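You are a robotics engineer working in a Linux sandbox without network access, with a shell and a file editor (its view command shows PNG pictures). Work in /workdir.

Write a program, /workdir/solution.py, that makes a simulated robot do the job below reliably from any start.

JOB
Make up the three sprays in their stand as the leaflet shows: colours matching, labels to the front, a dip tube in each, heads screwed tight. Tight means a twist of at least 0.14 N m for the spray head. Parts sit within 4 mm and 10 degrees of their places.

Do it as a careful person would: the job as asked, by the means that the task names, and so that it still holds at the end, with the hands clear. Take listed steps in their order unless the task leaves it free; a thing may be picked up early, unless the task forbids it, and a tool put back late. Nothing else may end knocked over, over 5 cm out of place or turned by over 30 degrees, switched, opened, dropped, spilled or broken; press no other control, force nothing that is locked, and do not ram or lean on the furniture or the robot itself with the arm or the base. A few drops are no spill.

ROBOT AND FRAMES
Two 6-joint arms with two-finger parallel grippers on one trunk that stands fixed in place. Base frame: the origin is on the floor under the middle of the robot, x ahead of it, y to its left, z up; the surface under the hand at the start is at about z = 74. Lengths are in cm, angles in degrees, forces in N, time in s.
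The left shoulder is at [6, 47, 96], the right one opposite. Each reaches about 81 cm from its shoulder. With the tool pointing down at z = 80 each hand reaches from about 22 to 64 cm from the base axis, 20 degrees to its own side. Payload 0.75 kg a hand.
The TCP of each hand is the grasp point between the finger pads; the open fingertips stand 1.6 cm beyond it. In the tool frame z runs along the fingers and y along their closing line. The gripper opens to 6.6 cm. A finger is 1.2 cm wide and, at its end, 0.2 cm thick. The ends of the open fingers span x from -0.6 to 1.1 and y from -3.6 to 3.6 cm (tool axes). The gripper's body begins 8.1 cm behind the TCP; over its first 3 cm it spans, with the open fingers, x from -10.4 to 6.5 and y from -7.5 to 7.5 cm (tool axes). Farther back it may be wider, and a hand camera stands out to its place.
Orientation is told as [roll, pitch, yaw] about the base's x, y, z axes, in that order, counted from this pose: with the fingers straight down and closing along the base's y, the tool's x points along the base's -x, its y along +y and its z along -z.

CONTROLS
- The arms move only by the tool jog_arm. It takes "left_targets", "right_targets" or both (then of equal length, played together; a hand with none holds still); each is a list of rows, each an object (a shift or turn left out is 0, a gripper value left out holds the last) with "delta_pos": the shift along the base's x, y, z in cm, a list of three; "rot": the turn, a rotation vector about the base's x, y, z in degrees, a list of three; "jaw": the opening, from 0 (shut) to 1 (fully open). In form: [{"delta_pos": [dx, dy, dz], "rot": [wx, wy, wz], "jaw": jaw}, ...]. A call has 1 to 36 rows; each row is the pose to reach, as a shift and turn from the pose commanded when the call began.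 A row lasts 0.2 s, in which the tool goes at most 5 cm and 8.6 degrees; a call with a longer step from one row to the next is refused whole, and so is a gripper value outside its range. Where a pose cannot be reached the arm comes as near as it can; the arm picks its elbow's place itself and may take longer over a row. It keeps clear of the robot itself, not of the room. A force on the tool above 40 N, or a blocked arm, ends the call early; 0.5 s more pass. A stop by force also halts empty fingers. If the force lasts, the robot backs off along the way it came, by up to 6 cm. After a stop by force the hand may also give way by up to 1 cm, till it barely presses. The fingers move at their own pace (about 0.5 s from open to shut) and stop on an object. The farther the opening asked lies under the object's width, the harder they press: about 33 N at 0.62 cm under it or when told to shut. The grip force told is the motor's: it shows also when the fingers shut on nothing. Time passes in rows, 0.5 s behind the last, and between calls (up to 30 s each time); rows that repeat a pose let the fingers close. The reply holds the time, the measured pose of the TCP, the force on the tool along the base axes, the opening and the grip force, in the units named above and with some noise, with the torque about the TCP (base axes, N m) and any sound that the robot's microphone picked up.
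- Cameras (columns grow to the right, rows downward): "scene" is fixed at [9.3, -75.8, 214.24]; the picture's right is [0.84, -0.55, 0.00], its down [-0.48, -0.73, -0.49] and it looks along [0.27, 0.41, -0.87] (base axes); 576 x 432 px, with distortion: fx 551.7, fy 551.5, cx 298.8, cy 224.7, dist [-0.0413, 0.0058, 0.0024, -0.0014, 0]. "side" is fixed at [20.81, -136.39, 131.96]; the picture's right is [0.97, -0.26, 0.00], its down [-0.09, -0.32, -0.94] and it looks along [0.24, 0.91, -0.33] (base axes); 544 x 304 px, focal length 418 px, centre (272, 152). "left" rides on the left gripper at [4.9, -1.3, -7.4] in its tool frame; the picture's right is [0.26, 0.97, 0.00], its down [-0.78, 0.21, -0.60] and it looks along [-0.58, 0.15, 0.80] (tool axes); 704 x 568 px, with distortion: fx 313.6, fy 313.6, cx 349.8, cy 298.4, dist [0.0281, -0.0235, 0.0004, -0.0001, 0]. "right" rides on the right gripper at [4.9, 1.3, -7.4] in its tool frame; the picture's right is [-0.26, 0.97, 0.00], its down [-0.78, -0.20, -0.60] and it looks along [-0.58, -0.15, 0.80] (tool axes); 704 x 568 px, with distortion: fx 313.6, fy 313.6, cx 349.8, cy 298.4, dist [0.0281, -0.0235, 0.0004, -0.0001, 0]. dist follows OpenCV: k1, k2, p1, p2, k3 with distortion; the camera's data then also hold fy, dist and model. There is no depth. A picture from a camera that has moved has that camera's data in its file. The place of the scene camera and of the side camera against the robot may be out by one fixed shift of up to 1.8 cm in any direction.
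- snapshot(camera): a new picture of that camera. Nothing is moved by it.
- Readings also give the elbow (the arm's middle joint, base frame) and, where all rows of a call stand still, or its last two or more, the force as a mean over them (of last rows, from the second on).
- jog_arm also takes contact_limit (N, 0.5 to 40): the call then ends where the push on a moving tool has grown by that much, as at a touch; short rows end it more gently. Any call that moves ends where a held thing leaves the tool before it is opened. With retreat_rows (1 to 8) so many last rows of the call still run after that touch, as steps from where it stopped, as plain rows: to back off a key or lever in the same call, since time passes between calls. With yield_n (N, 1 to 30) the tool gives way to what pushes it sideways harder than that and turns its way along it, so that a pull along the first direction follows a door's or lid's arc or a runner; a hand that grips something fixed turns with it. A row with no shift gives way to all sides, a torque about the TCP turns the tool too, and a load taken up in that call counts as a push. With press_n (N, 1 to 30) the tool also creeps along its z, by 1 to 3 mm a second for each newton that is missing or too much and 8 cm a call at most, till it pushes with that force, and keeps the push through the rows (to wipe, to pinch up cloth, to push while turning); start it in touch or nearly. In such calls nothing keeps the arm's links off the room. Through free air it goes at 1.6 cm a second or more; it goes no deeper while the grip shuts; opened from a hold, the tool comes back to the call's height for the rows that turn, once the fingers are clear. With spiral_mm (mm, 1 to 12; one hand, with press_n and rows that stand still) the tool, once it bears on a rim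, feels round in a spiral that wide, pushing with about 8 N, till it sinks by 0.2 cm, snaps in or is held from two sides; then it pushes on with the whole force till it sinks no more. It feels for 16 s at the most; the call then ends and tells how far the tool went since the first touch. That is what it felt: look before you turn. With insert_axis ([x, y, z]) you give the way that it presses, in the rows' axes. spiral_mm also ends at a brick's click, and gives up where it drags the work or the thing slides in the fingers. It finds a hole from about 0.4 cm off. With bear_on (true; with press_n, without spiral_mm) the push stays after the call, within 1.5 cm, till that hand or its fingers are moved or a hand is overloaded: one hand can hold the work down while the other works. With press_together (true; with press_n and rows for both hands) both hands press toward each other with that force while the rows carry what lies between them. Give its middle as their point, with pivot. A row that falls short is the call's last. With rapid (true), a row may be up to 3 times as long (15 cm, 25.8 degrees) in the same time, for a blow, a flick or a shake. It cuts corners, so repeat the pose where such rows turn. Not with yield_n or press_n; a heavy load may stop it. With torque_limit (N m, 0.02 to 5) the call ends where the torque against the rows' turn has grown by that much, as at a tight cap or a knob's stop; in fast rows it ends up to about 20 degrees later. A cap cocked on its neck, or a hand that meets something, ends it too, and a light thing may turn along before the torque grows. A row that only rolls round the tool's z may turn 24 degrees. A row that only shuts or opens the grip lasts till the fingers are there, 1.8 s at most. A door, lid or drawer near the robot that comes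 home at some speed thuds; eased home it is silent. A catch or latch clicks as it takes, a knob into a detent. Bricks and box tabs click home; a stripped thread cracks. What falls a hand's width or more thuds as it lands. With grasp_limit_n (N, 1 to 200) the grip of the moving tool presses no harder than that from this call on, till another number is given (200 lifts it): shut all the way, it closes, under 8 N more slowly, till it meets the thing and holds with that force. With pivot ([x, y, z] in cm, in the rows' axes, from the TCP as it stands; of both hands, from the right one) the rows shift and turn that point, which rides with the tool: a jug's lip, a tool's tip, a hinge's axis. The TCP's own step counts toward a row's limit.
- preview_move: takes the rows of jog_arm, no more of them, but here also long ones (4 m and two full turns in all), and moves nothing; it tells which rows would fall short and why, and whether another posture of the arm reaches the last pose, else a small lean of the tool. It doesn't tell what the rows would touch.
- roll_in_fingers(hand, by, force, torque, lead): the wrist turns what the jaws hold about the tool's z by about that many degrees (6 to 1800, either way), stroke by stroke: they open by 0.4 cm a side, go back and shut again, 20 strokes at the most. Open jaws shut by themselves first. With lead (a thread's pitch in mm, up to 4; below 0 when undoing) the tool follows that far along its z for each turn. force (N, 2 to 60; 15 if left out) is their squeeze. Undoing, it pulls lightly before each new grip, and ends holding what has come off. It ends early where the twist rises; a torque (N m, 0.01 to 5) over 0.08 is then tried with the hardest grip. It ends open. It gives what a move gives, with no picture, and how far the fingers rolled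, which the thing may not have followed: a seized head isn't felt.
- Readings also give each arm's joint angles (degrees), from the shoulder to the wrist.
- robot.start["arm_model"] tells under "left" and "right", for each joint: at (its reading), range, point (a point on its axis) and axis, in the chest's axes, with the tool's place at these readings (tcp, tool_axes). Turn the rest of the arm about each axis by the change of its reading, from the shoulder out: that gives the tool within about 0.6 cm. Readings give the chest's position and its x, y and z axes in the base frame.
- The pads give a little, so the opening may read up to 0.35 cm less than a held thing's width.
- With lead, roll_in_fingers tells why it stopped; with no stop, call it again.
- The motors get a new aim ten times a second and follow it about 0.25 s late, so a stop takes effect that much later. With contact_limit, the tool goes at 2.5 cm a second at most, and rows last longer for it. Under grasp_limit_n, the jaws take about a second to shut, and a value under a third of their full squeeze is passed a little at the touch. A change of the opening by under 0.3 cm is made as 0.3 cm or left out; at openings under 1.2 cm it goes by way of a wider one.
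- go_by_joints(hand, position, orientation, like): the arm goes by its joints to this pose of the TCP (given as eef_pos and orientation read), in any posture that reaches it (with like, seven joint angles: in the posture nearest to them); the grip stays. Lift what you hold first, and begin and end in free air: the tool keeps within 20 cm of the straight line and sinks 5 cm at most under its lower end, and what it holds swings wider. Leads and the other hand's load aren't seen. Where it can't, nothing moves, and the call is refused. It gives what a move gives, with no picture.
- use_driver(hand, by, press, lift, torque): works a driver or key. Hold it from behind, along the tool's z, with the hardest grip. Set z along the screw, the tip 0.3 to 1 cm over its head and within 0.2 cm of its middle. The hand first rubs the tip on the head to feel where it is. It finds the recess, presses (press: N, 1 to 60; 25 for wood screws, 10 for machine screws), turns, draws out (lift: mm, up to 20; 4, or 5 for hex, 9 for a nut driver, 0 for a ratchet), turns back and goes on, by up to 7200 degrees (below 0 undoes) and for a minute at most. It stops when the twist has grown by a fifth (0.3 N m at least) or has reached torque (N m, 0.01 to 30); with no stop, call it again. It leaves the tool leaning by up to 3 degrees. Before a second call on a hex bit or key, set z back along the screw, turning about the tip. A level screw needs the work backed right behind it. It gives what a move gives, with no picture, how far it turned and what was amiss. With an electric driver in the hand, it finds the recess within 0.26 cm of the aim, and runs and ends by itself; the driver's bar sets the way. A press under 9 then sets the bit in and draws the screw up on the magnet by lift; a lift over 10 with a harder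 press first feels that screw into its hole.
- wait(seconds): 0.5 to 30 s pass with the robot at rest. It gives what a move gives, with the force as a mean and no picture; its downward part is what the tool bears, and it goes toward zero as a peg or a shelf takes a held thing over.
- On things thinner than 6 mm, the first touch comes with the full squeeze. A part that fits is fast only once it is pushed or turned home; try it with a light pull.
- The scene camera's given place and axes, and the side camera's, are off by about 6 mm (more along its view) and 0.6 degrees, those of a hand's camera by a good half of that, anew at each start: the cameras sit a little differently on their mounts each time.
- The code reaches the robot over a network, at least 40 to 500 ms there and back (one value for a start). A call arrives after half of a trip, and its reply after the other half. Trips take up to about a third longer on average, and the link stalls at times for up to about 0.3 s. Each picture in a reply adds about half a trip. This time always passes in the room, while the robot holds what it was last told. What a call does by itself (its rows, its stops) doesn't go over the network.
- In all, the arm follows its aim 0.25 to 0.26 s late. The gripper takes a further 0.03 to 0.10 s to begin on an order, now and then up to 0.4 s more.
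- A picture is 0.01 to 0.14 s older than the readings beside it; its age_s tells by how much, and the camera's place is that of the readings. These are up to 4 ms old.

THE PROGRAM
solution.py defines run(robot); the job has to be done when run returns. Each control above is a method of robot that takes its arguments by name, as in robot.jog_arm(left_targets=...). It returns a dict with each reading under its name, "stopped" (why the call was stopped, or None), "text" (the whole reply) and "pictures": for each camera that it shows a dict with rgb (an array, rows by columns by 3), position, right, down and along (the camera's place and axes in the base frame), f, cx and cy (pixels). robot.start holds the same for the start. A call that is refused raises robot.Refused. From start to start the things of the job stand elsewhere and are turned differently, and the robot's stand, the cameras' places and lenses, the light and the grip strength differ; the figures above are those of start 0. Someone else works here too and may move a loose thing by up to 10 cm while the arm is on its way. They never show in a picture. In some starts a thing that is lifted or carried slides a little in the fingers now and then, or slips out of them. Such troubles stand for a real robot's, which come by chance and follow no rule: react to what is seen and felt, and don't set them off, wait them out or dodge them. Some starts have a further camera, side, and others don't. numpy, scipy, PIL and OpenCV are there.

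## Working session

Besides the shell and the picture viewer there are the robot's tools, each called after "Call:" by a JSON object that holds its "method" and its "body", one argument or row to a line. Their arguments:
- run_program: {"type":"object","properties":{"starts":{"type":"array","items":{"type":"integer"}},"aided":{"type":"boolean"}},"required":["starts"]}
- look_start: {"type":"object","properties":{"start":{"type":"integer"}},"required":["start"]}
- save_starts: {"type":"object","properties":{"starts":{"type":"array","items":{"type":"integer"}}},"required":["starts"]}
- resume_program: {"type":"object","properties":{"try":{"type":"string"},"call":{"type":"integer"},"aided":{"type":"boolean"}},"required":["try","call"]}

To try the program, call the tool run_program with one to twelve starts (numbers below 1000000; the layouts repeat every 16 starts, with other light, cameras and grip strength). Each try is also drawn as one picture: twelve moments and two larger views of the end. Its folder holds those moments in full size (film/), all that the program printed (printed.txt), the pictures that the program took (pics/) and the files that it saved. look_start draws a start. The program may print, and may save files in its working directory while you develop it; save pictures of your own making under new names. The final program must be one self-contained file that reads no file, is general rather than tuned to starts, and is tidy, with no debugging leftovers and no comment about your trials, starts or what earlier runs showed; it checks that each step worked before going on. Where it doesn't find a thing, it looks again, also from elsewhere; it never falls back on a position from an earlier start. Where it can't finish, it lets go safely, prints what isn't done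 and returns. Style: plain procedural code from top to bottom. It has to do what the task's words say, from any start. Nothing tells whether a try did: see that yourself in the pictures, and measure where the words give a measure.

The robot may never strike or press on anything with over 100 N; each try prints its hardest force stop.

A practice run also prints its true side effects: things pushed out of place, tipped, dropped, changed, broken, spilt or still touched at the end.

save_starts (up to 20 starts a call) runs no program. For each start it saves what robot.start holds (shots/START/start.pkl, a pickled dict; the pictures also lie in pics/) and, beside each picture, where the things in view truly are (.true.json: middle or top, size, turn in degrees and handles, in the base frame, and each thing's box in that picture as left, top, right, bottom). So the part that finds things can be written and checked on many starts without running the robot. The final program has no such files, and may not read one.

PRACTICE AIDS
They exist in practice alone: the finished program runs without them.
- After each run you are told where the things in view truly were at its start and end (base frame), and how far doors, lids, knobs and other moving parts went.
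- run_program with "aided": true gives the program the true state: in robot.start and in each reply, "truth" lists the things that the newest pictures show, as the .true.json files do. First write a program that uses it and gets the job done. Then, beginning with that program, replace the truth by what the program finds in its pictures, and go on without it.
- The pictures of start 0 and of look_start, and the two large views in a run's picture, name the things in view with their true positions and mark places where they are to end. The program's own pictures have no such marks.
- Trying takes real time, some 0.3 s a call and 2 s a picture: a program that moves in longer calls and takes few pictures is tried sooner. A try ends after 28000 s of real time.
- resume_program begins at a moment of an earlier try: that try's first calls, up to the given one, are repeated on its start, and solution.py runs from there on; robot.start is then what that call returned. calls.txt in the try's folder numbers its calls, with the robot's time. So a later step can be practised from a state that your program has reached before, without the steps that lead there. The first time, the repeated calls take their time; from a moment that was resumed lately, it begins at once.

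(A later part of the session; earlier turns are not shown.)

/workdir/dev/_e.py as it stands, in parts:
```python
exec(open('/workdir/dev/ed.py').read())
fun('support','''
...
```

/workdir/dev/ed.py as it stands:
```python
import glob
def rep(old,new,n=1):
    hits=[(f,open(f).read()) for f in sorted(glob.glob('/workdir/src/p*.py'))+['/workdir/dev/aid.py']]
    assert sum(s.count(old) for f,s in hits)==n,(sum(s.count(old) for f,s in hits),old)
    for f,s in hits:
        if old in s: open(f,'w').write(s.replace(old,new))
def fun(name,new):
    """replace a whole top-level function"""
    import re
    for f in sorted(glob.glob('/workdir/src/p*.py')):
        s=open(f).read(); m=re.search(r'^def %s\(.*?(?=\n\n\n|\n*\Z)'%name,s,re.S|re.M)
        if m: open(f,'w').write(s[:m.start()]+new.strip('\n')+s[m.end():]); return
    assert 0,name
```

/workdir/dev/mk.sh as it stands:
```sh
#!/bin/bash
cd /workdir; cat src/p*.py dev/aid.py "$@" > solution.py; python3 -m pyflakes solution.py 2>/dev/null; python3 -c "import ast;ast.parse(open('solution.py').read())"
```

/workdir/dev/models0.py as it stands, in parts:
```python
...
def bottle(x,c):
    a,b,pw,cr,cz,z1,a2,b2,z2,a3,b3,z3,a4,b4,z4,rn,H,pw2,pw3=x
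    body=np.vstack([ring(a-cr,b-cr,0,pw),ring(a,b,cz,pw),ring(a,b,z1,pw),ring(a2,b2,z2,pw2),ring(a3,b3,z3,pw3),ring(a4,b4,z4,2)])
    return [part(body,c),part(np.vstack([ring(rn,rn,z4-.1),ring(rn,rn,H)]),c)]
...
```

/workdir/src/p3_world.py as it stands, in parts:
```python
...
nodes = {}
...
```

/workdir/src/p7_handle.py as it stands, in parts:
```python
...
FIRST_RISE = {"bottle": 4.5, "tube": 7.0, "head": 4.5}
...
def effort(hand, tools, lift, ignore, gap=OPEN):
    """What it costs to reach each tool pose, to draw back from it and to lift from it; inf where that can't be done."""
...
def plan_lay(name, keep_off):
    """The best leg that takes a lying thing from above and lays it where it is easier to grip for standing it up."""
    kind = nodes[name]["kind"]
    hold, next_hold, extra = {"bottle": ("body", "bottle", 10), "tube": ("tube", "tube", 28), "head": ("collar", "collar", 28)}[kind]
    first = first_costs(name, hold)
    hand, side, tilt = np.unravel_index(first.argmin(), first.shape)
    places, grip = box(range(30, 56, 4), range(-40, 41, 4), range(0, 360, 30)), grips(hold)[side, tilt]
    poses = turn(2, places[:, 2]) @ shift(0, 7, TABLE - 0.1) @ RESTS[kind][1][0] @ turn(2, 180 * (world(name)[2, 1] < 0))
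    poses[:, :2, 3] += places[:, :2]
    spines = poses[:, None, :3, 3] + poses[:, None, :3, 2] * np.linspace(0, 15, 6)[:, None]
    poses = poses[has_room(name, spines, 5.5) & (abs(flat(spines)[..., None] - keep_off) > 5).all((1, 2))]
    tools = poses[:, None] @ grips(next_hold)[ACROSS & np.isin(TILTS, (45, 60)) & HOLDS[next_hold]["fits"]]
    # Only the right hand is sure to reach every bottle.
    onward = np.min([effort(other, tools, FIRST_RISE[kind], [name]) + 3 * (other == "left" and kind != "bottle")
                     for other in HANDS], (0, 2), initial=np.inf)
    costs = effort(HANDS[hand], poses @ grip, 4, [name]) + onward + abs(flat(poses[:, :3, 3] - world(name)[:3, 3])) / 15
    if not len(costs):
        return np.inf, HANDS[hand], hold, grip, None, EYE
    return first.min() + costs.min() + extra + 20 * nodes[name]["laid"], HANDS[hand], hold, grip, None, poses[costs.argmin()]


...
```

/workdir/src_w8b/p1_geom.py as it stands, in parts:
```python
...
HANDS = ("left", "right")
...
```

```bash
cd /workdir && python3 - <<'E'
exec(open('dev/ed.py').read())
rep('''    onward = np.min([effort(other, tools, FIRST_RISE[kind], [name]) + 3 * (other == "left" and kind != "bottle")
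''','''    again = 20 * nodes[name]["laid"]
    onward = np.min([effort(other, tools, FIRST_RISE[kind], [name]) + (3 + again) * (other == "left" and kind != "bottle")
''')
rep('''extra + 20 * nodes[name]["laid"], HANDS''','''extra + again, HANDS''')
rep('''    # Only the right hand is sure to reach every bottle.
    again = 20 * nodes[name]["laid"]
''','''    # Laying a thing once more seldom helps, and only the right hand is sure to reach every bottle.
    again = 20 * nodes[name]["laid"]
''')
E
timeout 300 python3 dev/ml.py head 0 12 | cut -c1-330 | sed -n '12p'; dev/mk.sh; cp -r src src_w10a
```

```text
11 [44.  9.] dir -108 room 5.3 LOOP 17s r head>green bottle cost 0.0 tilt 0 | r head>blue bottle cost 0.4 tilt 0 | l collar>[30. 30.] cost 40.7 tilt 75 | l collar>[30. 30.] cost 76.7 tilt -60 | l collar>[30. 30.] cost 116.8 tilt -60 | l collar>[30. 30.] cost 156.7 tilt -60 | l collar>[30. 30.] cost 196.7 tilt -60 | l collar>[30.
```

Call:
{"method": "run_program", "body": {
  "starts": [112,113,114,115,116,117,118,119,120,121,122,123],
  "aided": true
}}

```text
start 112: the program ran to its end; ended at 1135 s after 723 calls; force stops 0; side effects: none; picture: runs/023_start112/film.png
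truly, at the start (base frame, cm): spray stand middle [45.6, -13.0, 76.1], turned -88.0 degrees; refill bottle middle [40.7, 10.7, 81.9], turned 176.0 degrees; dip tube middle [45.9, 26.6, 82.0], turned 92.0 degrees; refill bottle middle [39.0, 29.7, 81.9], turned -164.0 degrees; dip tube middle [46.2, 19.1, 82.0], turned 92.0 degrees; refill bottle middle [37.0, 18.9, 81.9], turned 7.0 degrees; dip tube middle [46.7, 11.9, 82.0], turned 92.0 degrees; spray head middle [33.7, -51.6, 79.7], turned -34.0 degrees; spray head middle [42.1, -39.0, 79.7], turned -34.0 degrees; spray head middle [39.6, -46.4, 79.7], turned -34.0 degrees; bottle and tube board middle [40.8, 19.1, 77.0], turned -88.0 degrees; spray head board middle [39.5, -46.3, 75.7], turned -124.0 degrees
truly, at the end (base frame, cm): spray stand middle [38.3, -11.7, 76.1], turned -61.0 degrees; refill bottle middle [32.9, -1.9, 82.3], turned -67.0 degrees; dip tube middle [32.9, -1.8, 83.4], turned -77.0 degrees; refill bottle middle [38.3, -11.7, 82.3], turned -67.0 degrees; dip tube middle [38.3, -11.8, 83.4], turned -96.0 degrees; refill bottle middle [43.7, -21.5, 82.3], turned -67.0 degrees; dip tube middle [43.7, -21.6, 83.4], turned -134.0 degrees; spray head middle [32.5, -1.1, 91.3], turned -63.0 degrees; spray head middle [37.9, -10.9, 91.3], turned -62.0 degrees; spray head middle [43.3, -20.7, 91.3], turned -65.0 degrees; spray head board middle [39.4, -46.3, 75.7], turned -124.0 degrees; bottle and tube board middle [40.8, 19.1, 77.0], turned -88.0 degrees
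The three sprays are made up.
end t1135 cpu110 calls723 pics183

start 113: the program ran to its end; ended at 1082 s after 737 calls; force stops 0; side effects: none; picture: runs/023_start113/film.png
truly, at the start (base frame, cm): spray stand middle [51.3, -7.5, 76.1], turned -96.0 degrees; refill bottle middle [47.5, 17.6, 81.9], turned -25.0 degrees; dip tube middle [58.0, 31.8, 82.0], turned 85.0 degrees; refill bottle middle [44.2, 32.4, 81.9], turned -28.0 degrees; dip tube middle [57.3, 24.4, 82.0], turned 85.0 degrees; refill bottle middle [52.6, 32.6, 81.9], turned -75.0 degrees; dip tube middle [57.0, 17.1, 82.0], turned 85.0 degrees; spray head middle [45.3, -44.6, 79.7], turned 0.0 degrees; spray head middle [45.3, -29.4, 79.7], turned 0.0 degrees; spray head middle [47.3, -37.0, 79.7], turned 0.0 degrees; spray head board middle [47.2, -37.0, 75.7], turned -90.0 degrees
truly, at the end (base frame, cm): spray stand middle [33.2, -10.9, 76.1], turned -100.0 degrees; refill bottle middle [35.0, 0.2, 82.3], turned -105.0 degrees; dip tube middle [35.0, 0.1, 83.4], turned -19.0 degrees; refill bottle middle [33.2, -10.9, 82.3], turned -105.0 degrees; dip tube middle [31.4, -21.9, 83.4], turned -151.0 degrees; refill bottle middle [31.3, -21.9, 82.3], turned -105.0 degrees; dip tube middle [33.3, -10.9, 83.4], turned -53.0 degrees; spray head middle [35.2, 1.0, 91.3], turned -101.0 degrees; spray head middle [33.3, -10.0, 91.3], turned -101.0 degrees; spray head middle [31.5, -21.1, 91.3], turned -102.0 degrees; spray head board middle [47.1, -37.0, 75.7], turned -90.0 degrees
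The three sprays are made up.
end t1082 cpu110 calls737 pics182

start 114: the program ran to its end; ended at 1152 s after 780 calls; force stops 0; side effects: none; picture: runs/023_start114/film.png
truly, at the start (base frame, cm): spray stand middle [41.8, -18.4, 76.1], turned -88.0 degrees; refill bottle middle [32.6, 2.7, 81.9], turned 86.0 degrees; dip tube middle [45.2, 18.4, 82.0], turned 85.0 degrees; refill bottle middle [36.1, 19.5, 81.9], turned 155.0 degrees; dip tube middle [44.6, 10.9, 82.0], turned 85.0 degrees; refill bottle middle [35.5, 11.8, 81.9], turned 0.0 degrees; dip tube middle [44.3, 3.7, 82.0], turned 85.0 degrees; spray head middle [26.7, -62.4, 79.7], turned -32.0 degrees; spray head middle [34.9, -49.5, 79.7], turned -32.0 degrees; spray head middle [32.5, -57.0, 79.7], turned -32.0 degrees; bottle and tube board middle [39.2, 11.5, 77.0], turned -95.0 degrees
truly, at the end (base frame, cm): spray stand middle [32.7, -15.1, 76.1], turned -58.0 degrees; refill bottle middle [26.7, -5.6, 82.3], turned -64.0 degrees; dip tube middle [26.6, -5.6, 83.4], turned 153.0 degrees; refill bottle middle [32.7, -15.1, 82.3], turned -64.0 degrees; dip tube middle [32.6, -15.0, 83.4], turned -144.0 degrees; refill bottle middle [38.6, -24.6, 82.3], turned -64.0 degrees; dip tube middle [38.6, -24.6, 83.4], turned -48.0 degrees; spray head middle [26.3, -4.8, 91.3], turned -61.0 degrees; spray head middle [32.2, -14.3, 91.3], turned -61.0 degrees; spray head middle [38.2, -23.9, 91.3], turned -60.0 degrees; spray head board middle [32.4, -56.9, 75.7], turned -122.0 degrees; spray leaflet middle [60.9, -56.4, 87.3], turned -91.0 degrees
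c27 t36 TROUBLE the dip tube 3 is not to be seen
c54 t98 TROUBLE the dip tube 3 is not to be seen
The three sprays are made up.
end t1152 cpu124 calls780 pics202

start 115: the program ran to its end; ended at 1261 s after 875 calls; force stops 0; side effects: none; picture: runs/023_start115/film.png
truly, at the start (base frame, cm): spray stand middle [50.1, -2.8, 76.1], turned -87.0 degrees; refill bottle middle [47.3, 18.3, 81.9], turned -62.0 degrees; dip tube middle [50.4, 35.7, 82.0], turned 100.0 degrees; refill bottle middle [29.3, 43.6, 75.9], turned 47.0 degrees; dip tube middle [51.8, 28.3, 82.0], turned 100.0 degrees; refill bottle middle [42.7, 26.8, 81.9], turned 15.0 degrees; dip tube middle [53.3, 21.2, 82.0], turned 100.0 degrees; spray head middle [52.6, -48.5, 79.7], turned 25.0 degrees; spray head middle [46.2, -34.7, 79.7], turned 25.0 degrees; spray head middle [51.2, -40.7, 79.7], turned 25.0 degrees; bottle and tube board middle [46.5, 27.5, 77.0], turned -80.0 degrees; spray head board middle [51.1, -40.8, 75.7], turned -65.0 degrees
truly, at the end (base frame, cm): spray stand middle [33.1, -10.8, 76.1], turned -93.0 degrees; refill bottle middle [33.8, 0.3, 82.3], turned -98.0 degrees; dip tube middle [33.8, 0.2, 83.4], turned -15.0 degrees; refill bottle middle [33.1, -10.8, 82.3], turned -99.0 degrees; dip tube middle [33.2, -10.7, 83.4], turned -100.0 degrees; refill bottle middle [32.5, -22.0, 82.3], turned -99.0 degrees; dip tube middle [32.5, -22.0, 83.4], turned -142.0 degrees; spray head middle [33.8, 1.2, 91.3], turned -93.0 degrees; spray head middle [33.1, -9.9, 91.3], turned -90.0 degrees; spray head middle [32.6, -21.1, 91.3], turned -95.0 degrees; spray head board middle [51.1, -40.8, 75.7], turned -65.0 degrees; bottle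 and tube board middle [46.5, 27.5, 77.0], turned -80.0 degrees
c236 t334 TROUBLE the green bottle did not come up with the hand
The three sprays are made up.
end t1261 cpu138 calls875 pics220

start 116: the program ran to its end; ended at 1058 s after 742 calls; force stops 0; side effects: dip tube is still touched; picture: runs/023_start116/film.png
truly, at the start (base frame, cm): spray stand middle [53.0, 9.2, 76.1], turned 11.0 degrees; refill bottle middle [47.7, 21.5, 81.9], turned 0.0 degrees; dip tube middle [53.9, 38.4, 82.0], turned 90.0 degrees; refill bottle middle [40.7, 40.7, 81.9], turned 88.0 degrees; dip tube middle [53.9, 30.9, 82.0], turned 90.0 degrees; refill bottle middle [47.6, 28.7, 81.9], turned 59.0 degrees; dip tube middle [54.2, 23.7, 82.0], turned 90.0 degrees; spray head middle [51.0, -39.7, 79.7], turned 26.0 degrees; spray head middle [44.4, -26.0, 79.7], turned 26.0 degrees; spray head middle [49.5, -32.0, 79.7], turned 26.0 degrees; bottle and tube board middle [48.5, 31.0, 77.0], turned -90.0 degrees; spray head board middle [49.3, -32.0, 75.7], turned -64.0 degrees
truly, at the end (base frame, cm): spray stand middle [34.4, -4.7, 76.1], turned 91.0 degrees; refill bottle middle [34.6, -15.9, 82.3], turned 88.0 degrees; dip tube middle [34.5, -4.7, 83.4], turned 135.0 degrees; refill bottle middle [34.4, -4.8, 82.3], turned 88.0 degrees; dip tube middle [-6.3, 10.6, 14.5], turned -92.0 degrees; refill bottle middle [34.3, 6.4, 82.3], turned 89.0 degrees; dip tube middle [34.7, -15.8, 83.4], turned -8.0 degrees; spray head middle [51.0, -39.7, 79.7], turned 26.0 degrees; spray head middle [44.4, -26.0, 79.7], turned 26.0 degrees; spray head middle [49.5, -32.0, 79.7], turned 26.0 degrees; spray head board middle [49.3, -32.0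, 75.7], turned -64.0 degrees; bottle and tube board middle [48.5, 31.0, 77.0], turned -90.0 degrees
c481 t691 TROUBLE the dip tube 2 did not go into its seat
c506 t729 TROUBLE the way is out of the left arm's reach
c530 t770 TROUBLE the dip tube 2 is not where it was
c546 t789 TROUBLE the stand is not where it was
c577 t831 TROUBLE the dip tube 2 is not to be seen
c604 t868 TROUBLE the dip tube 2 is not to be seen
c631 t905 TROUBLE the dip tube 2 is not to be seen
c658 t941 TROUBLE the dip tube 2 is not to be seen
c685 t977 TROUBLE the dip tube 2 is not to be seen
c712 t1015 TROUBLE the dip tube 2 is not to be seen
c739 t1051 TROUBLE the dip tube 2 is not to be seen
Not done: the blue head is not screwed tight; the green head is not screwed tight; the pink bottle has no dip tube; the pink head is not screwed tight.
end t1058 cpu153 calls742 pics204

start 117: the program ran to its end; ended at 1457 s after 930 calls; force stops 0; side effects: none; picture: runs/023_start117/film.png
truly, at the start (base frame, cm): spray stand middle [48.7, -3.9, 76.1], turned -82.0 degrees; refill bottle middle [27.2, 19.2, 75.9], turned -90.0 degrees; dip tube middle [47.2, 33.9, 82.0], turned 100.0 degrees; refill bottle middle [40.4, 36.4, 81.9], turned 161.0 degrees; dip tube middle [48.6, 26.5, 82.0], turned 100.0 degrees; refill bottle middle [42.9, 24.2, 81.9], turned -176.0 degrees; dip tube middle [50.1, 19.4, 82.0], turned 100.0 degrees; spray head middle [50.0, -45.4, 79.7], turned -3.0 degrees; spray head middle [50.9, -30.2, 79.7], turned -3.0 degrees; spray head middle [52.4, -37.9, 79.7], turned -3.0 degrees; bottle and tube board middle [43.3, 25.6, 77.0], turned -80.0 degrees; spray head board middle [52.3, -37.9, 75.7], turned -93.0 degrees
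truly, at the end (base frame, cm): spray stand middle [35.0, -11.0, 76.1], turned -85.0 degrees; refill bottle middle [34.0, 0.2, 82.3], turned -91.0 degrees; refill bottle middle [35.0, -11.0, 82.3], turned -91.0 degrees; refill bottle middle [35.9, -22.2, 82.3], turned -91.0 degrees; spray head middle [33.9, 1.0, 91.3], turned -84.0 degrees; spray head middle [35.0, -10.1, 91.3], turned -92.0 degrees; spray head middle [35.9, -21.3, 91.3], turned -89.0 degrees; spray head board middle [52.3, -37.9, 75.7], turned -93.0 degrees; bottle and tube board middle [43.3, 25.6, 77.0], turned -80.0 degrees
c380 t593 TROUBLE the dip tube 2 is not where it was
The three sprays are made up.
end t1457 cpu139 calls930 pics242

start 118: the program ran to its end; ended at 1366 s after 789 calls; force stops 1, the hardest at 40 N; side effects: none; picture: runs/023_start118/film.png
truly, at the start (base frame, cm): spray stand middle [44.3, -8.1, 76.1], turned -94.0 degrees; refill bottle middle [38.9, 3.8, 76.3], turned 169.0 degrees; dip tube middle [47.1, 30.7, 82.0], turned 88.0 degrees; refill bottle middle [41.0, 30.8, 81.9], turned 31.0 degrees; dip tube middle [46.8, 23.2, 82.0], turned 88.0 degrees; refill bottle middle [37.6, 23.7, 81.9], turned 3.0 degrees; dip tube middle [46.7, 15.9, 82.0], turned 88.0 degrees; spray head middle [29.8, -53.7, 79.7], turned -21.0 degrees; spray head middle [35.2, -39.5, 79.7], turned -21.0 degrees; spray head middle [34.4, -47.3, 79.7], turned -21.0 degrees; bottle and tube board middle [41.4, 23.5, 77.0], turned -92.0 degrees
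truly, at the end (base frame, cm): spray stand middle [30.6, -10.5, 76.1], turned -98.0 degrees; refill bottle middle [32.1, 0.6, 82.3], turned -104.0 degrees; dip tube middle [32.2, 0.5, 83.4], turned 119.0 degrees; refill bottle middle [30.6, -10.4, 82.3], turned -104.0 degrees; dip tube middle [30.6, -10.5, 83.4], turned -126.0 degrees; refill bottle middle [29.0, -21.5, 82.3], turned -104.0 degrees; dip tube middle [29.0, -21.5, 83.4], turned 170.0 degrees; spray head middle [32.3, 1.5, 91.3], turned -101.0 degrees; spray head middle [30.7, -9.6, 91.3], turned -98.0 degrees; spray head middle [29.1, -20.7, 91.3], turned -98.0 degrees; spray head board middle [34.1, -47.2, 75.7], turned -111.0 degrees; bottle and tube board middle [41.4, 23.5, 77.0], turned -92.0 degrees
c42 t88 TROUBLE the right hand met something
The three sprays are made up.
end t1366 cpu129 calls789 pics204

start 119: the program ran to its end; ended at 1442 s after 764 calls; force stops 0; side effects: none; picture: runs/023_start119/film.png
truly, at the start (base frame, cm): spray stand middle [40.3, -12.7, 76.1], turned -89.0 degrees; refill bottle middle [32.1, 8.6, 81.9], turned 53.0 degrees; dip tube middle [43.3, 24.3, 82.0], turned 91.0 degrees; refill bottle middle [34.2, 24.5, 81.9], turned 161.0 degrees; dip tube middle [43.4, 16.8, 82.0], turned 91.0 degrees; refill bottle middle [34.3, 16.8, 81.9], turned 6.0 degrees; dip tube middle [43.8, 9.6, 82.0], turned 91.0 degrees; spray head middle [35.4, -58.2, 79.7], turned -10.0 degrees; spray head middle [38.1, -43.3, 79.7], turned -10.0 degrees; spray head middle [38.8, -51.1, 79.7], turned -10.0 degrees; bottle and tube board middle [38.1, 16.8, 77.0], turned -89.0 degrees; spray leaflet middle [61.8, -37.3, 87.3], turned -89.0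 degrees; spray head board middle [38.6, -51.1, 75.7], turned -100.0 degrees
truly, at the end (base frame, cm): spray stand middle [35.2, -12.1, 76.1], turned -70.0 degrees; refill bottle middle [31.5, -1.5, 82.3], turned -76.0 degrees; dip tube middle [31.4, -1.6, 83.4], turned -93.0 degrees; refill bottle middle [35.2, -12.1, 82.3], turned -76.0 degrees; dip tube middle [35.3, -12.1, 83.4], turned -46.0 degrees; refill bottle middle [38.9, -22.6, 82.3], turned -76.0 degrees; dip tube middle [38.9, -22.6, 83.4], turned -106.0 degrees; spray head middle [31.1, -0.7, 91.3], turned -69.0 degrees; spray head middle [35.0, -11.2, 91.3], turned -74.0 degrees; spray head middle [38.6, -21.8, 91.3], turned -69.0 degrees; spray head board middle [38.6, -51.1, 75.7], turned -100.0 degrees; spray leaflet middle [61.8, -37.3, 87.3], turned -89.0 degrees; bottle and tube board middle [38.1, 16.8, 77.0], turned -89.0 degrees
c27 t47 TROUBLE the dip tube 2 is not to be seen
c54 t118 TROUBLE the dip tube 2 is not to be seen
The three sprays are made up.
end t1442 cpu122 calls764 pics196

start 120: the program ran to its end; ended at 1294 s after 859 calls; force stops 0; side effects: none; picture: runs/023_start120/film.png
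truly, at the start (base frame, cm): spray stand middle [51.4, -4.4, 76.1], turned -82.0 degrees; refill bottle middle [45.4, 18.7, 81.9], turned 12.0 degrees; dip tube middle [51.4, 33.4, 82.0], turned 96.0 degrees; refill bottle middle [38.5, 34.8, 81.9], turned -2.0 degrees; dip tube middle [52.2, 25.9, 82.0], turned 96.0 degrees; refill bottle middle [46.5, 31.5, 81.9], turned -68.0 degrees; dip tube middle [53.3, 18.8, 82.0], turned 96.0 degrees; spray head middle [41.9, -43.6, 79.7], turned -16.0 degrees; spray head middle [46.1, -29.0, 79.7], turned -16.0 degrees; spray head middle [45.9, -36.9, 79.7], turned -16.0 degrees; bottle and tube board middle [46.8, 25.5, 77.0], turned -84.0 degrees; spray head board middle [45.8, -36.9, 75.7], turned -106.0 degrees
truly, at the end (base frame, cm): spray stand middle [41.1, -9.1, 76.1], turned -47.0 degrees; refill bottle middle [33.5, -0.9, 82.3], turned -52.0 degrees; dip tube middle [33.6, -1.0, 83.4], turned -90.0 degrees; refill bottle middle [41.1, -9.1, 82.3], turned -53.0 degrees; dip tube middle [41.2, -9.2, 83.4], turned -86.0 degrees; refill bottle middle [48.8, -17.3, 82.3], turned -53.0 degrees; dip tube middle [48.8, -17.2, 83.4], turned -96.0 degrees; spray head middle [32.9, -0.3, 91.3], turned -48.0 degrees; spray head middle [40.6, -8.4, 91.3], turned -49.0 degrees; spray head middle [48.3, -16.6, 91.3], turned -54.0 degrees; spray head board middle [45.6, -37.0, 75.7], turned -106.0 degrees; bottle and tube board middle [46.8, 25.5, 77.0], turned -84.0 degrees
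The three sprays are made up.
end t1294 cpu122 calls859 pics205

start 121: the program ran to its end; ended at 1510 s after 977 calls; force stops 0; side effects: none; picture: runs/023_start121/film.png
truly, at the start (base frame, cm): spray stand middle [43.2, -25.0, 76.1], turned 151.0 degrees; refill bottle middle [41.0, 1.8, 81.9], turned 25.0 degrees; dip tube middle [53.8, 16.3, 82.0], turned 85.0 degrees; refill bottle middle [44.8, 30.6, 75.9], turned -8.0 degrees; dip tube middle [53.1, 8.8, 82.0], turned 85.0 degrees; refill bottle middle [31.0, -0.9, 75.9], turned -88.0 degrees; dip tube middle [52.8, 1.6, 82.0], turned 85.0 degrees; spray head middle [37.7, -58.5, 79.7], turned 21.0 degrees; spray head middle [32.2, -44.3, 79.7], turned 21.0 degrees; spray head middle [36.8, -50.7, 79.7], turned 21.0 degrees; spray head board middle [36.7, -50.7, 75.7], turned -69.0 degrees
truly, at the end (base frame, cm): spray stand middle [42.2, -10.0, 76.1], turned 148.0 degrees; refill bottle middle [51.7, -16.0, 82.3], turned 142.0 degrees; dip tube middle [42.2, -10.0, 83.4], turned 33.0 degrees; refill bottle middle [42.2, -10.0, 82.3], turned 142.0 degrees; dip tube middle [51.8, -15.9, 83.4], turned -1.0 degrees; refill bottle middle [32.7, -4.1, 82.3], turned 143.0 degrees; dip tube middle [32.6, -4.1, 83.4], turned 46.0 degrees; spray head middle [52.4, -16.5, 91.3], turned 145.0 degrees; spray head middle [42.9, -10.5, 91.3], turned 146.0 degrees; spray head middle [33.4, -4.6, 91.3], turned 145.0 degrees; spray head board middle [36.5, -50.6, 75.7], turned -69.0 degrees
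The three sprays are made up.
end t1510 cpu225 calls977 pics251

start 122: the program ran to its end; ended at 1502 s after 900 calls; force stops 0; side effects: none; picture: runs/023_start122/film.png
truly, at the start (base frame, cm): spray stand middle [49.5, -0.4, 76.1], turned -84.0 degrees; refill bottle middle [28.8, 13.3, 75.9], turned -74.0 degrees; dip tube middle [48.2, 38.4, 82.0], turned 95.0 degrees; refill bottle middle [39.4, 41.5, 81.9], turned 119.0 degrees; dip tube middle [48.8, 30.9, 82.0], turned 95.0 degrees; refill bottle middle [44.2, 32.2, 81.9], turned 93.0 degrees; dip tube middle [49.6, 23.7, 82.0], turned 95.0 degrees; spray head middle [45.0, -43.1, 79.7], turned 26.0 degrees; spray head middle [38.4, -29.4, 79.7], turned 26.0 degrees; spray head middle [43.5, -35.4, 79.7], turned 26.0 degrees; bottle and tube board middle [43.5, 30.7, 77.0], turned -85.0 degrees
truly, at the end (base frame, cm): spray stand middle [40.7, -8.8, 76.1], turned -44.0 degrees; refill bottle middle [32.7, -0.9, 82.3], turned -50.0 degrees; dip tube middle [32.7, -0.9, 83.4], turned 35.0 degrees; refill bottle middle [40.7, -8.7, 82.3], turned -50.0 degrees; dip tube middle [40.7, -8.8, 83.4], turned -127.0 degrees; refill bottle middle [48.7, -16.6, 82.3], turned -50.0 degrees; dip tube middle [48.6, -16.5, 83.4], turned -49.0 degrees; spray head middle [32.2, -0.2, 91.3], turned -50.0 degrees; spray head middle [40.1, -8.1, 91.3], turned -47.0 degrees; spray head middle [48.1, -16.0, 91.3], turned -46.0 degrees; spray head board middle [43.2, -35.5, 75.7], turned -64.0 degrees; bottle and tube board middle [43.5, 30.7, 77.0], turned -86.0 degrees
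The three sprays are made up.
end t1502 cpu137 calls900 pics228

start 123: the program ran to its end; ended at 1197 s after 774 calls; force stops 0; side effects: none; picture: runs/023_start123/film.png
truly, at the start (base frame, cm): spray stand middle [45.7, -6.4, 76.1], turned 38.0 degrees; refill bottle middle [34.1, 15.3, 81.9], turned -40.0 degrees; dip tube middle [40.4, 30.5, 82.0], turned 93.0 degrees; refill bottle middle [29.0, 32.4, 81.9], turned 128.0 degrees; dip tube middle [40.8, 23.0, 82.0], turned 93.0 degrees; refill bottle middle [31.6, 22.7, 81.9], turned 8.0 degrees; dip tube middle [41.4, 15.8, 82.0], turned 93.0 degrees; spray head middle [39.0, -43.2, 79.7], turned -21.0 degrees; spray head middle [44.4, -29.0, 79.7], turned -21.0 degrees; spray head middle [43.5, -36.8, 79.7], turned -21.0 degrees; bottle and tube board middle [35.4, 22.9, 77.0], turned -87.0 degrees; spray head board middle [43.4, -36.8, 75.7], turned -111.0 degrees
truly, at the end (base frame, cm): spray stand middle [30.6, -13.1, 76.1], turned 80.0 degrees; refill bottle middle [28.7, -24.0, 82.3], turned 74.0 degrees; dip tube middle [32.4, -1.9, 83.4], turned -147.0 degrees; refill bottle middle [30.5, -13.1, 82.3], turned 74.0 degrees; dip tube middle [30.5, -13.0, 83.4], turned 40.0 degrees; refill bottle middle [32.5, -1.9, 82.3], turned 75.0 degrees; dip tube middle [28.7, -24.0, 83.4], turned 130.0 degrees; spray head middle [28.5, -24.9, 91.3], turned 80.0 degrees; spray head middle [30.4, -13.9, 91.3], turned 79.0 degrees; spray head middle [32.3, -2.8, 91.3], turned 79.0 degrees; spray head board middle [43.2, -36.9, 75.7], turned -111.0 degrees; bottle and tube board middle [35.4, 22.9, 77.0], turned -87.0 degrees
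c66 t132 TROUBLE the blue bottle is not where it was
The three sprays are made up.
end t1197 cpu117 calls774 pics189
```

```bash
cd /workdir; cat dev/n.sh; dev/n.sh 023_start116 | cut -c1-220 | sed -n '1,200p' | awk '/carry dip tube/{p=1} p' | head -120
```

```text
#!/bin/bash
grep -v '^    [a-z~^]\|^Traceback\|^<run_path\|^$\|^ *[~^]*$' /workdir/runs/$1/notes.txt | sed 's/  File "solution.py", line [0-9]*, in /   in /' | awk '/^   in /{printf "%s", $2"<"; p=1; next} p{print ""; p=0} {print}'
c288 t443 carry dip tube 3 left tube to green bottle [0. 0.] cost 11.1 tilt -22
   #74 c292 l aim<grasp<pick: dt2(56 1.00 0.7) dt3(76 0.98 0.6)
   #75 c297 l aim<grasp<pick: dt2(37 1.00 0.5) dt3(99 0.95 0.7)
   #76 c303 l pick: dt1(57 0.98 0.4) dt2(61 0.99 0.7) dt3(159 0.95 1.3)
   #77 c306 l lower<place: s(53 0.89 0.5) bb(33 1.00 0.3) gb(31 1.00 0.2) gh(44 0.99 0.1) dt3(157 0.99 1.0)
   #78 c308 l aim<lower<place: s(50 0.92 0.1) bb(33 1.00 0.2) gb(31 1.00 0.1) gh(44 0.99 0.0) dt3(157 0.99 0.2)
   #79 c311 l aim<lower<place: s(53 0.91 0.5) bb(34 0.94 0.3) gb(36 1.00 0.1) gh(37 1.00 0.3) dt3(158 0.99 0.3)
   #80 c315 l is_in_line<lower<place: s(61 0.92 0.4) bb(40 1.00 0.3) gb(44 0.97 0.3) gh(25 0.96 0.1) dt3(96 0.98 0.2)
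c315 t480 lowered dip tube 3 [-0.01 -0.06  0.29 -0.09 -0.01  9.3 ] True
        true [34.4, -4.9, 92.6] y-7.0 t0 z[85.4, 99.8] | est-true [1.15 0.   0.03] y112.9 t0.2
   #81 c319 l is_in_line<lower<place: s(102 0.91 0.8) gb(64 0.96 0.9) dt3(38 0.99 0.2)
c319 t486 lowered dip tube 3 [-0.05  0.56  0.06 -0.11  0.    0.01] True
        true [34.4, -4.8, 83.3] y-7.0 t0 z[76.1, 90.5] | est-true [ 1.14 -0.05  0.04] y112.7 t0.7
   #82 c324 l place: s(97 0.91 0.8) bb(25 1.00 0.2) gb(48 0.97 0.7) bh(28 0.96 0.6) gh(57 1.00 0.2) ph(34 0.91 0.2) dt3(39 0.99 0.4)
c324 t491 placed dip tube 3 [ 0.   -0.03  0.17 -0.07 -0.    0.  ]
        true [34.4, -4.8, 83.4] y-7.0 t0 z[76.2, 90.6] | est-true [ 1.15 -0.08 -0.07] y112.8 t0.2
c324 t491 carry dip tube 3 right tube to blue bottle [0. 0.] cost 0.4 tilt 8
   #83 c328 r aim<grasp<pick: s(202 0.79 0.6) bb(56 0.98 0.2) gb(40 0.93 0.3) dt3(44 1.00 0.7)
   #84 c333 r aim<grasp<pick: s(213 0.77 0.4) bb(68 0.99 0.3) gb(44 0.90 0.3) dt3(52 0.93 0.2)
   #85 c336 r aim<grasp<pick: s(213 0.78 0.2) bb(68 1.00 0.3) gb(44 0.95 0.5) dt3(53 0.94 0.3)
   #86 c342 r pick: s(150 0.77 0.1) gb(27 1.00 0.4) pb(18 1.00 0.1) dt3(81 0.96 1.8)
   #87 c345 r lower<place: s(141 0.78 0.2) bb(30 1.00 0.2) gb(22 1.00 0.4) gh(66 1.00 0.3) ph(55 0.98 0.3) dt3(82 0.94 0.7)
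   #88 c347 r aim<lower<place: s(141 0.78 0.1) bb(30 0.95 0.2) gb(22 1.00 0.3) gh(66 1.00 0.2) ph(55 0.98 0.1) dt3(80 0.95 0.2)
   #89 c350 r aim<lower<place: s(141 0.79 0.9) bb(31 1.00 0.4) gb(19 1.00 0.2) gh(70 1.00 0.3) ph(55 1.00 0.3) dt3(80 0.94 0.1)
   #90 c354 r is_in_line<lower<place: s(139 0.80 0.2) bb(30 1.00 0.6) gb(13 1.00 0.1) gh(74 0.95 0.4) ph(42 1.00 0.4) dt3(43 0.93 0.1)
c354 t528 lowered dip tube 3 [ 0.28  0.17  0.37 -0.05  0.1   8.84] True
        true [34.6, -15.9, 92.2] y-7.0 t0 z[85.0, 99.4] | est-true [ 1.16 -0.01 -0.01] y111.2 t0.5
   #91 c358 r is_in_line<lower<place: s(144 0.81 0.3) bb(49 0.84 0.3) gh(54 1.00 1.1) dt3(18 1.00 0.2)
c358 t533 lowered dip tube 3 [-0.27 -0.38  0.18  0.18 -0.16 -0.2 ] True
        true [34.7, -15.7, 83.1] y-8.0 t0 z[75.9, 90.3] | est-true [ 1.21 -0.05  0.05] y112.0 t0.3
   #92 c363 r place: s(137 0.83 0.8) bb(47 0.94 0.6) gh(38 1.00 0.2) dt3(46 1.00 0.2)
c363 t538 placed dip tube 3 [ 0.06  0.05  0.2   0.05 -0.05 -0.01]
        true [34.7, -15.8, 83.4] y-8.0 t0 z[76.2, 90.6] | est-true [ 1.16 -0.03 -0.06] y111.9 t0.3
c363 t538 carry dip tube 1 left tube to green bottle [0. 0.] cost 5.0 tilt -22
   #93 c367 l aim<grasp<pick: s(39 0.92 0.3) bb(14 0.96 0.2) gb(23 1.00 0.1) pb(15 1.00 0.0) bh(13 0.96 0.0) gh(34 0.92 0.1) ph(27 1.00 0.1) dt1(68 0.95 0.9) dt2(51 0.97 0.6)
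   #94 c372 l aim<grasp<pick: s(42 0.93 0.2) bb(14 0.93 0.0) gb(25 1.00 0.1) pb(18 1.00 0.1) bh(14 0.96 0.0) gh(35 0.96 0.1) ph(27 0.96 0.0) dt1(80 1.00 0.6) dt2(53 0.93 0.4)
   #95 c377 l aim<grasp<pick: s(43 0.93 0.2) bb(14 0.93 0.2) gb(24 1.00 0.1) pb(19 0.95 0.2) bh(14 0.96 0.0) gh(35 0.96 0.2) ph(25 1.00 0.1) dt1(85 0.98 0.8) dt2(54 0.90 0.2)
   #96 c383 l pick: bh(14 0.92 0.1) gh(18 1.00 0.1) ph(27 0.94 0.1) dt1(128 0.78 0.8)
   #97 c386 l lower<place: s(55 0.89 0.2) bb(21 0.92 0.0) gb(35 0.97 0.3) gh(39 1.00 0.3) dt1(155 0.99 1.2) dt3(23 1.00 0.4)
   #98 c388 l aim<lower<place: s(55 0.89 0.1) bb(18 0.97 0.0) gb(36 0.96 0.2) gh(39 1.00 0.2) dt1(153 0.98 0.2) dt3(23 0.98 0.2)
   #99 c392 l aim<lower<place: s(59 0.90 0.4) bb(23 0.90 0.2) gb(36 0.97 0.3) gh(36 0.99 0.1) dt1(153 0.99 0.2) dt3(23 1.00 0.2)
   #100 c396 l is_in_line<lower<place: s(70 0.91 0.9) bb(26 0.96 0.3) gb(44 1.00 0.1) gh(26 0.92 0.2) dt1(93 0.98 0.2) dt3(26 0.98 0.2)
c396 t580 lowered dip tube 1 [-0.23  0.06  0.07  0.01 -0.03  9.31] True
        true [34.4, -4.7, 92.7] y136.0 t0 z[85.5, 99.9] | est-true [ 1.14 -0.08 -0.06] y-46.1 t0.4
   #101 c400 l is_in_line<lower<place: s(105 0.93 0.5) gb(67 0.98 0.2) dt1(34 0.97 0.1)
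c400 t585 lowered dip tube 1 [-0.45  0.65 -0.37 -0.15 -0.18  0.19] True
        true [34.5, -4.8, 83.5] y135.0 t0 z[76.3, 90.7] | est-true [ 1.17 -0.09  0.01] y-45.6 t0.9
   #102 c405 l place: s(103 0.92 0.5) bb(19 0.94 0.1) gb(48 0.96 0.7) pb(4 1.00 0.9) bh(29 0.97 0.5) gh(58 0.97 0.1) ph(34 0.94 0.2) dt1(39 0.99 0.6)
c405 t590 placed dip tube 1 [ 0.1   0.05 -0.22  0.01 -0.09  0.01]
        true [34.5, -4.7, 83.4] y135.0 t0 z[76.2, 90.6] | est-true [ 1.15 -0.11 -0.07] y-45.4 t0.2
c405 t590 carry dip tube 2 left tube to pink bottle [0. 0.] cost 0.3 tilt 8
   #103 c408 l aim<grasp<pick: s(60 0.85 0.2) dt2(44 0.98 0.9)
   #104 c411 l aim<grasp<pick: s(46 0.72 0.3) dt2(59 0.97 0.5)
   #105 c417 l pick: s(74 0.91 0.6) pb(16 1.00 0.0) dt2(75 0.96 1.2)
   #106 c421 l lower<place: s(239 0.64 0.3) bb(35 0.91 0.1) gb(15 0.97 0.2) pb(29 1.00 0.2) dt1(26 1.00 0.4) dt2(77 0.95 1.2) dt3(32 0.97 0.3)
   #107 c423 l aim<lower<place: s(241 0.64 0.1) bb(35 0.91 0.1) gb(15 0.97 0.2) pb(29 1.00 0.1) dt1(26 1.00 0.2) dt2(73 0.98 0.6) dt3(33 0.97 0.2)
   #108 c426 l aim<lower<place: s(241 0.64 0.3) bb(35 0.91 0.1) gb(16 0.93 0.2) pb(30 0.97 0.2) dt1(28 0.96 0.4) dt2(73 0.99 0.5) dt3(33 0.97 0.4)
   #109 c430 l is_in_line<lower<place: s(266 0.63 0.5) bb(25 0.96 0.1) gb(22 0.95 0.3) pb(33 1.00 0.1) dt1(38 1.00 0.4) dt2(36 0.93 0.2)
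c430 t630 lowered dip tube 2 [-0.17  0.08  0.1  -0.03 -0.07  9.37] True
        true [34.4, 6.4, 92.8] y103.0 t1 z[85.5, 100.0] | est-true [ 1.08  0.01 -0.1 ] y17.1 t0.3
   #110 c434 l is_in_line<lower<place: s(276 0.94 0.8) gb(60 0.97 0.9) pb(37 0.90 0.4) dt1(30 1.00 0.3) dt2(30 0.98 0.5)
c434 t635 lowered dip tube 2 [-3.27  5.26 -0.2  -1.31 -0.86  0.13] True
        true [34.4, 6.4, 83.3] y103.0 t0 z[76.1, 90.5] | est-true [ 1.76 -0.33  0.12] y16.7 t6.3
c434 t635 RETRY dip tube 2 0.025498598597110345 1.12
   #111 c438 r aim<lower<place: s(163 0.98 1.0) bb(25 0.96 0.4) gb(44 0.95 0.4) pb(42 0.98 0.9) dt1(34 1.00 0.2) dt2(156 0.94 1.2)
   #112 c440 l aim<lower<place: s(191 0.72 0.5) bb(35 0.86 0.1) gb(16 0.93 0.1) pb(29 1.00 0.1) dt1(27 1.00 0.2) dt2(76 0.94 1.0) dt3(34 0.92 0.2)
   #113 c443 r aim<lower<place: s(162 0.96 0.3) bb(24 0.96 0.2) gb(43 0.94 0.3) pb(42 0.98 0.4) dt1(34 0.99 0.1) dt2(153 0.99 0.5)
   #114 c445 l aim<lower<place: s(196 0.70 1.4) bb(34 0.90 0.4) gb(16 0.87 0.2) pb(31 0.97 0.5) dt1(29 1.00 0.4) dt2(74 0.94 0.7) dt3(33 0.97 0.4)
   #115 c449 r is_in_line<lower<place: s(162 0.96 0.3) bb(24 0.92 0.1) gb(43 0.91 0.2) pb(42 0.98 0.3) dt1(34 0.99 0.1) dt2(93 0.98 0.4)
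   #116 c451 l is_in_line<lower<place: s(263 0.63 0.4) bb(17 1.00 0.2) gb(24 0.91 0.3) pb(35 1.00 0.1) dt1(39 1.00 0.1) dt2(41 0.92 0.3)
c451 t654 lowered dip tube 2 [-0.07  0.17  0.18 -0.09 -0.03  9.25] True
        true [34.4, 6.4, 92.6] y103.0 t0 z[85.4, 99.8] | est-true [ 1.1  -0.03 -0.04] y17.3 t0.3
   #117 c455 r is_in_line<lower<place: s(163 0.96 0.2) bb(24 0.92 0.1) gb(43 0.94 0.1) pb(35 0.92 0.3) dt1(34 0.99 0.1)
   #118 c457 l is_in_line<lower<place: s(277 0.91 0.8) gb(60 0.95 0.7) pb(39 0.87 0.1) dt1(26 1.00 0.5) dt2(30 0.87 0.5)
c457 t661 lowered dip tube 2 [-3.02  5.23  0.24 -1.28 -0.8   0.08] True
        true [34.4, 6.4, 83.2] y103.0 t0 z[76.0, 90.4] | est-true [ 1.73 -0.31  0.15] y17.3 t6.1
c457 t661 RETRY dip tube 2 -0.022250568267267568 1.12
   #119 c461 r aim<lower<place: s(29 0.90 0.7) gb(47 0.96 0.5) pb(41 1.00 0.4) dt1(34 0.95 0.3) dt2(100 0.95 1.1)
   #120 c463 l aim<lower<place: s(239 0.64 0.3) bb(35 0.91 0.2) gb(15 0.97 0.0) pb(30 1.00 0.2) dt1(26 1.00 0.1) dt2(74 0.95 0.8) dt3(32 0.88 0.2)
   #121 c466 r aim<lower<place: s(29 0.97 0.2) gb(47 0.97 0.3) pb(37 1.00 0.3) dt1(34 0.94 0.2) dt2(101 0.93 0.7)
   #122 c468 l aim<lower<place: s(245 0.64 0.4) bb(36 0.91 0.2) gb(19 0.94 0.1) pb(31 0.98 0.3) dt1(30 1.00 0.1) dt2(74 0.95 0.4) dt3(33 1.00 0.2)
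   #123 c472 r is_in_line<lower<place: s(28 0.96 0.2) gb(47 0.97 0.2) pb(37 1.00 0.2) dt1(34 0.90 0.4) dt2(57 1.00 0.6)
   #124 c474 l is_in_line<lower<place: s(271 0.62 0.3) bb(22 1.00 0.0) gb(27 0.88 0.1) pb(32 1.00 0.3) dt1(40 1.00 0.1) dt2(38 0.88 0.2)
c474 t682 lowered dip tube 2 [ 0.21  0.02  0.01 -0.14  0.02  9.14] True
        true [34.4, 6.3, 92.5] y103.0 t0 z[85.3, 99.7] | est-true [ 1.12  0.01 -0.05] y17.1 t0.2
   #125 c478 r is_in_line<lower<place: s(28 0.96 0.7) gb(46 0.98 0.7) pb(33 0.97 0.9) dt1(34 0.90 1.0)
   #126 c480 l is_in_line<lower<place: s(279 0.94 0.8) gb(59 0.98 0.6) pb(29 1.00 0.1) dt1(26 1.00 0.1) dt2(30 0.87 0.4)
c480 t688 lowered dip tube 2 [-2.76  5.27 -0.09 -1.31 -0.63  0.15] True
        true [34.3, 6.3, 83.3] y103.0 t0 z[76.1, 90.5] | est-true [ 1.73 -0.3   0.12] y16.9 t6.1
c480 t688 RETRY dip tube 2 0.05422384270764269 1.12
c481 t691 TROUBLE the dip tube 2 did not go into its seat
work<next_step<carry<place<lower<
c496 t707 carry dip tube 2 left tube to pink bottle [0. 0.] cost 0.3 tilt 0
   #132 c501 l lower<place: s(117 0.82 0.1) pb(28 1.00 0.3) dt2(148 0.85 2.8)
   #133 c504 r aim<lower<place: s(79 0.96 0.4) bb(58 0.73 0.3) gb(62 0.76 0.4) pb(76 1.00 0.6) bh(30 0.97 0.9) gh(26 0.96 0.5) ph(25 0.96 0.3) dt1(22 0.87 0.2) dt2(57 0.19 0.2) dt3(24 0.96 0.2)
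   #134 c506 l aim<lower<place: s(71 0.70 0.3) pb(31 1.00 0.5) dt2(148 0.86 0.3)
c506 t729 TROUBLE the way is out of the left arm's reach
place<lower<aim<settle<slide<follow<
c521 t750 carry dip tube 2 left tube to pink bottle [0. 0.] cost 16.3 tilt -45
```

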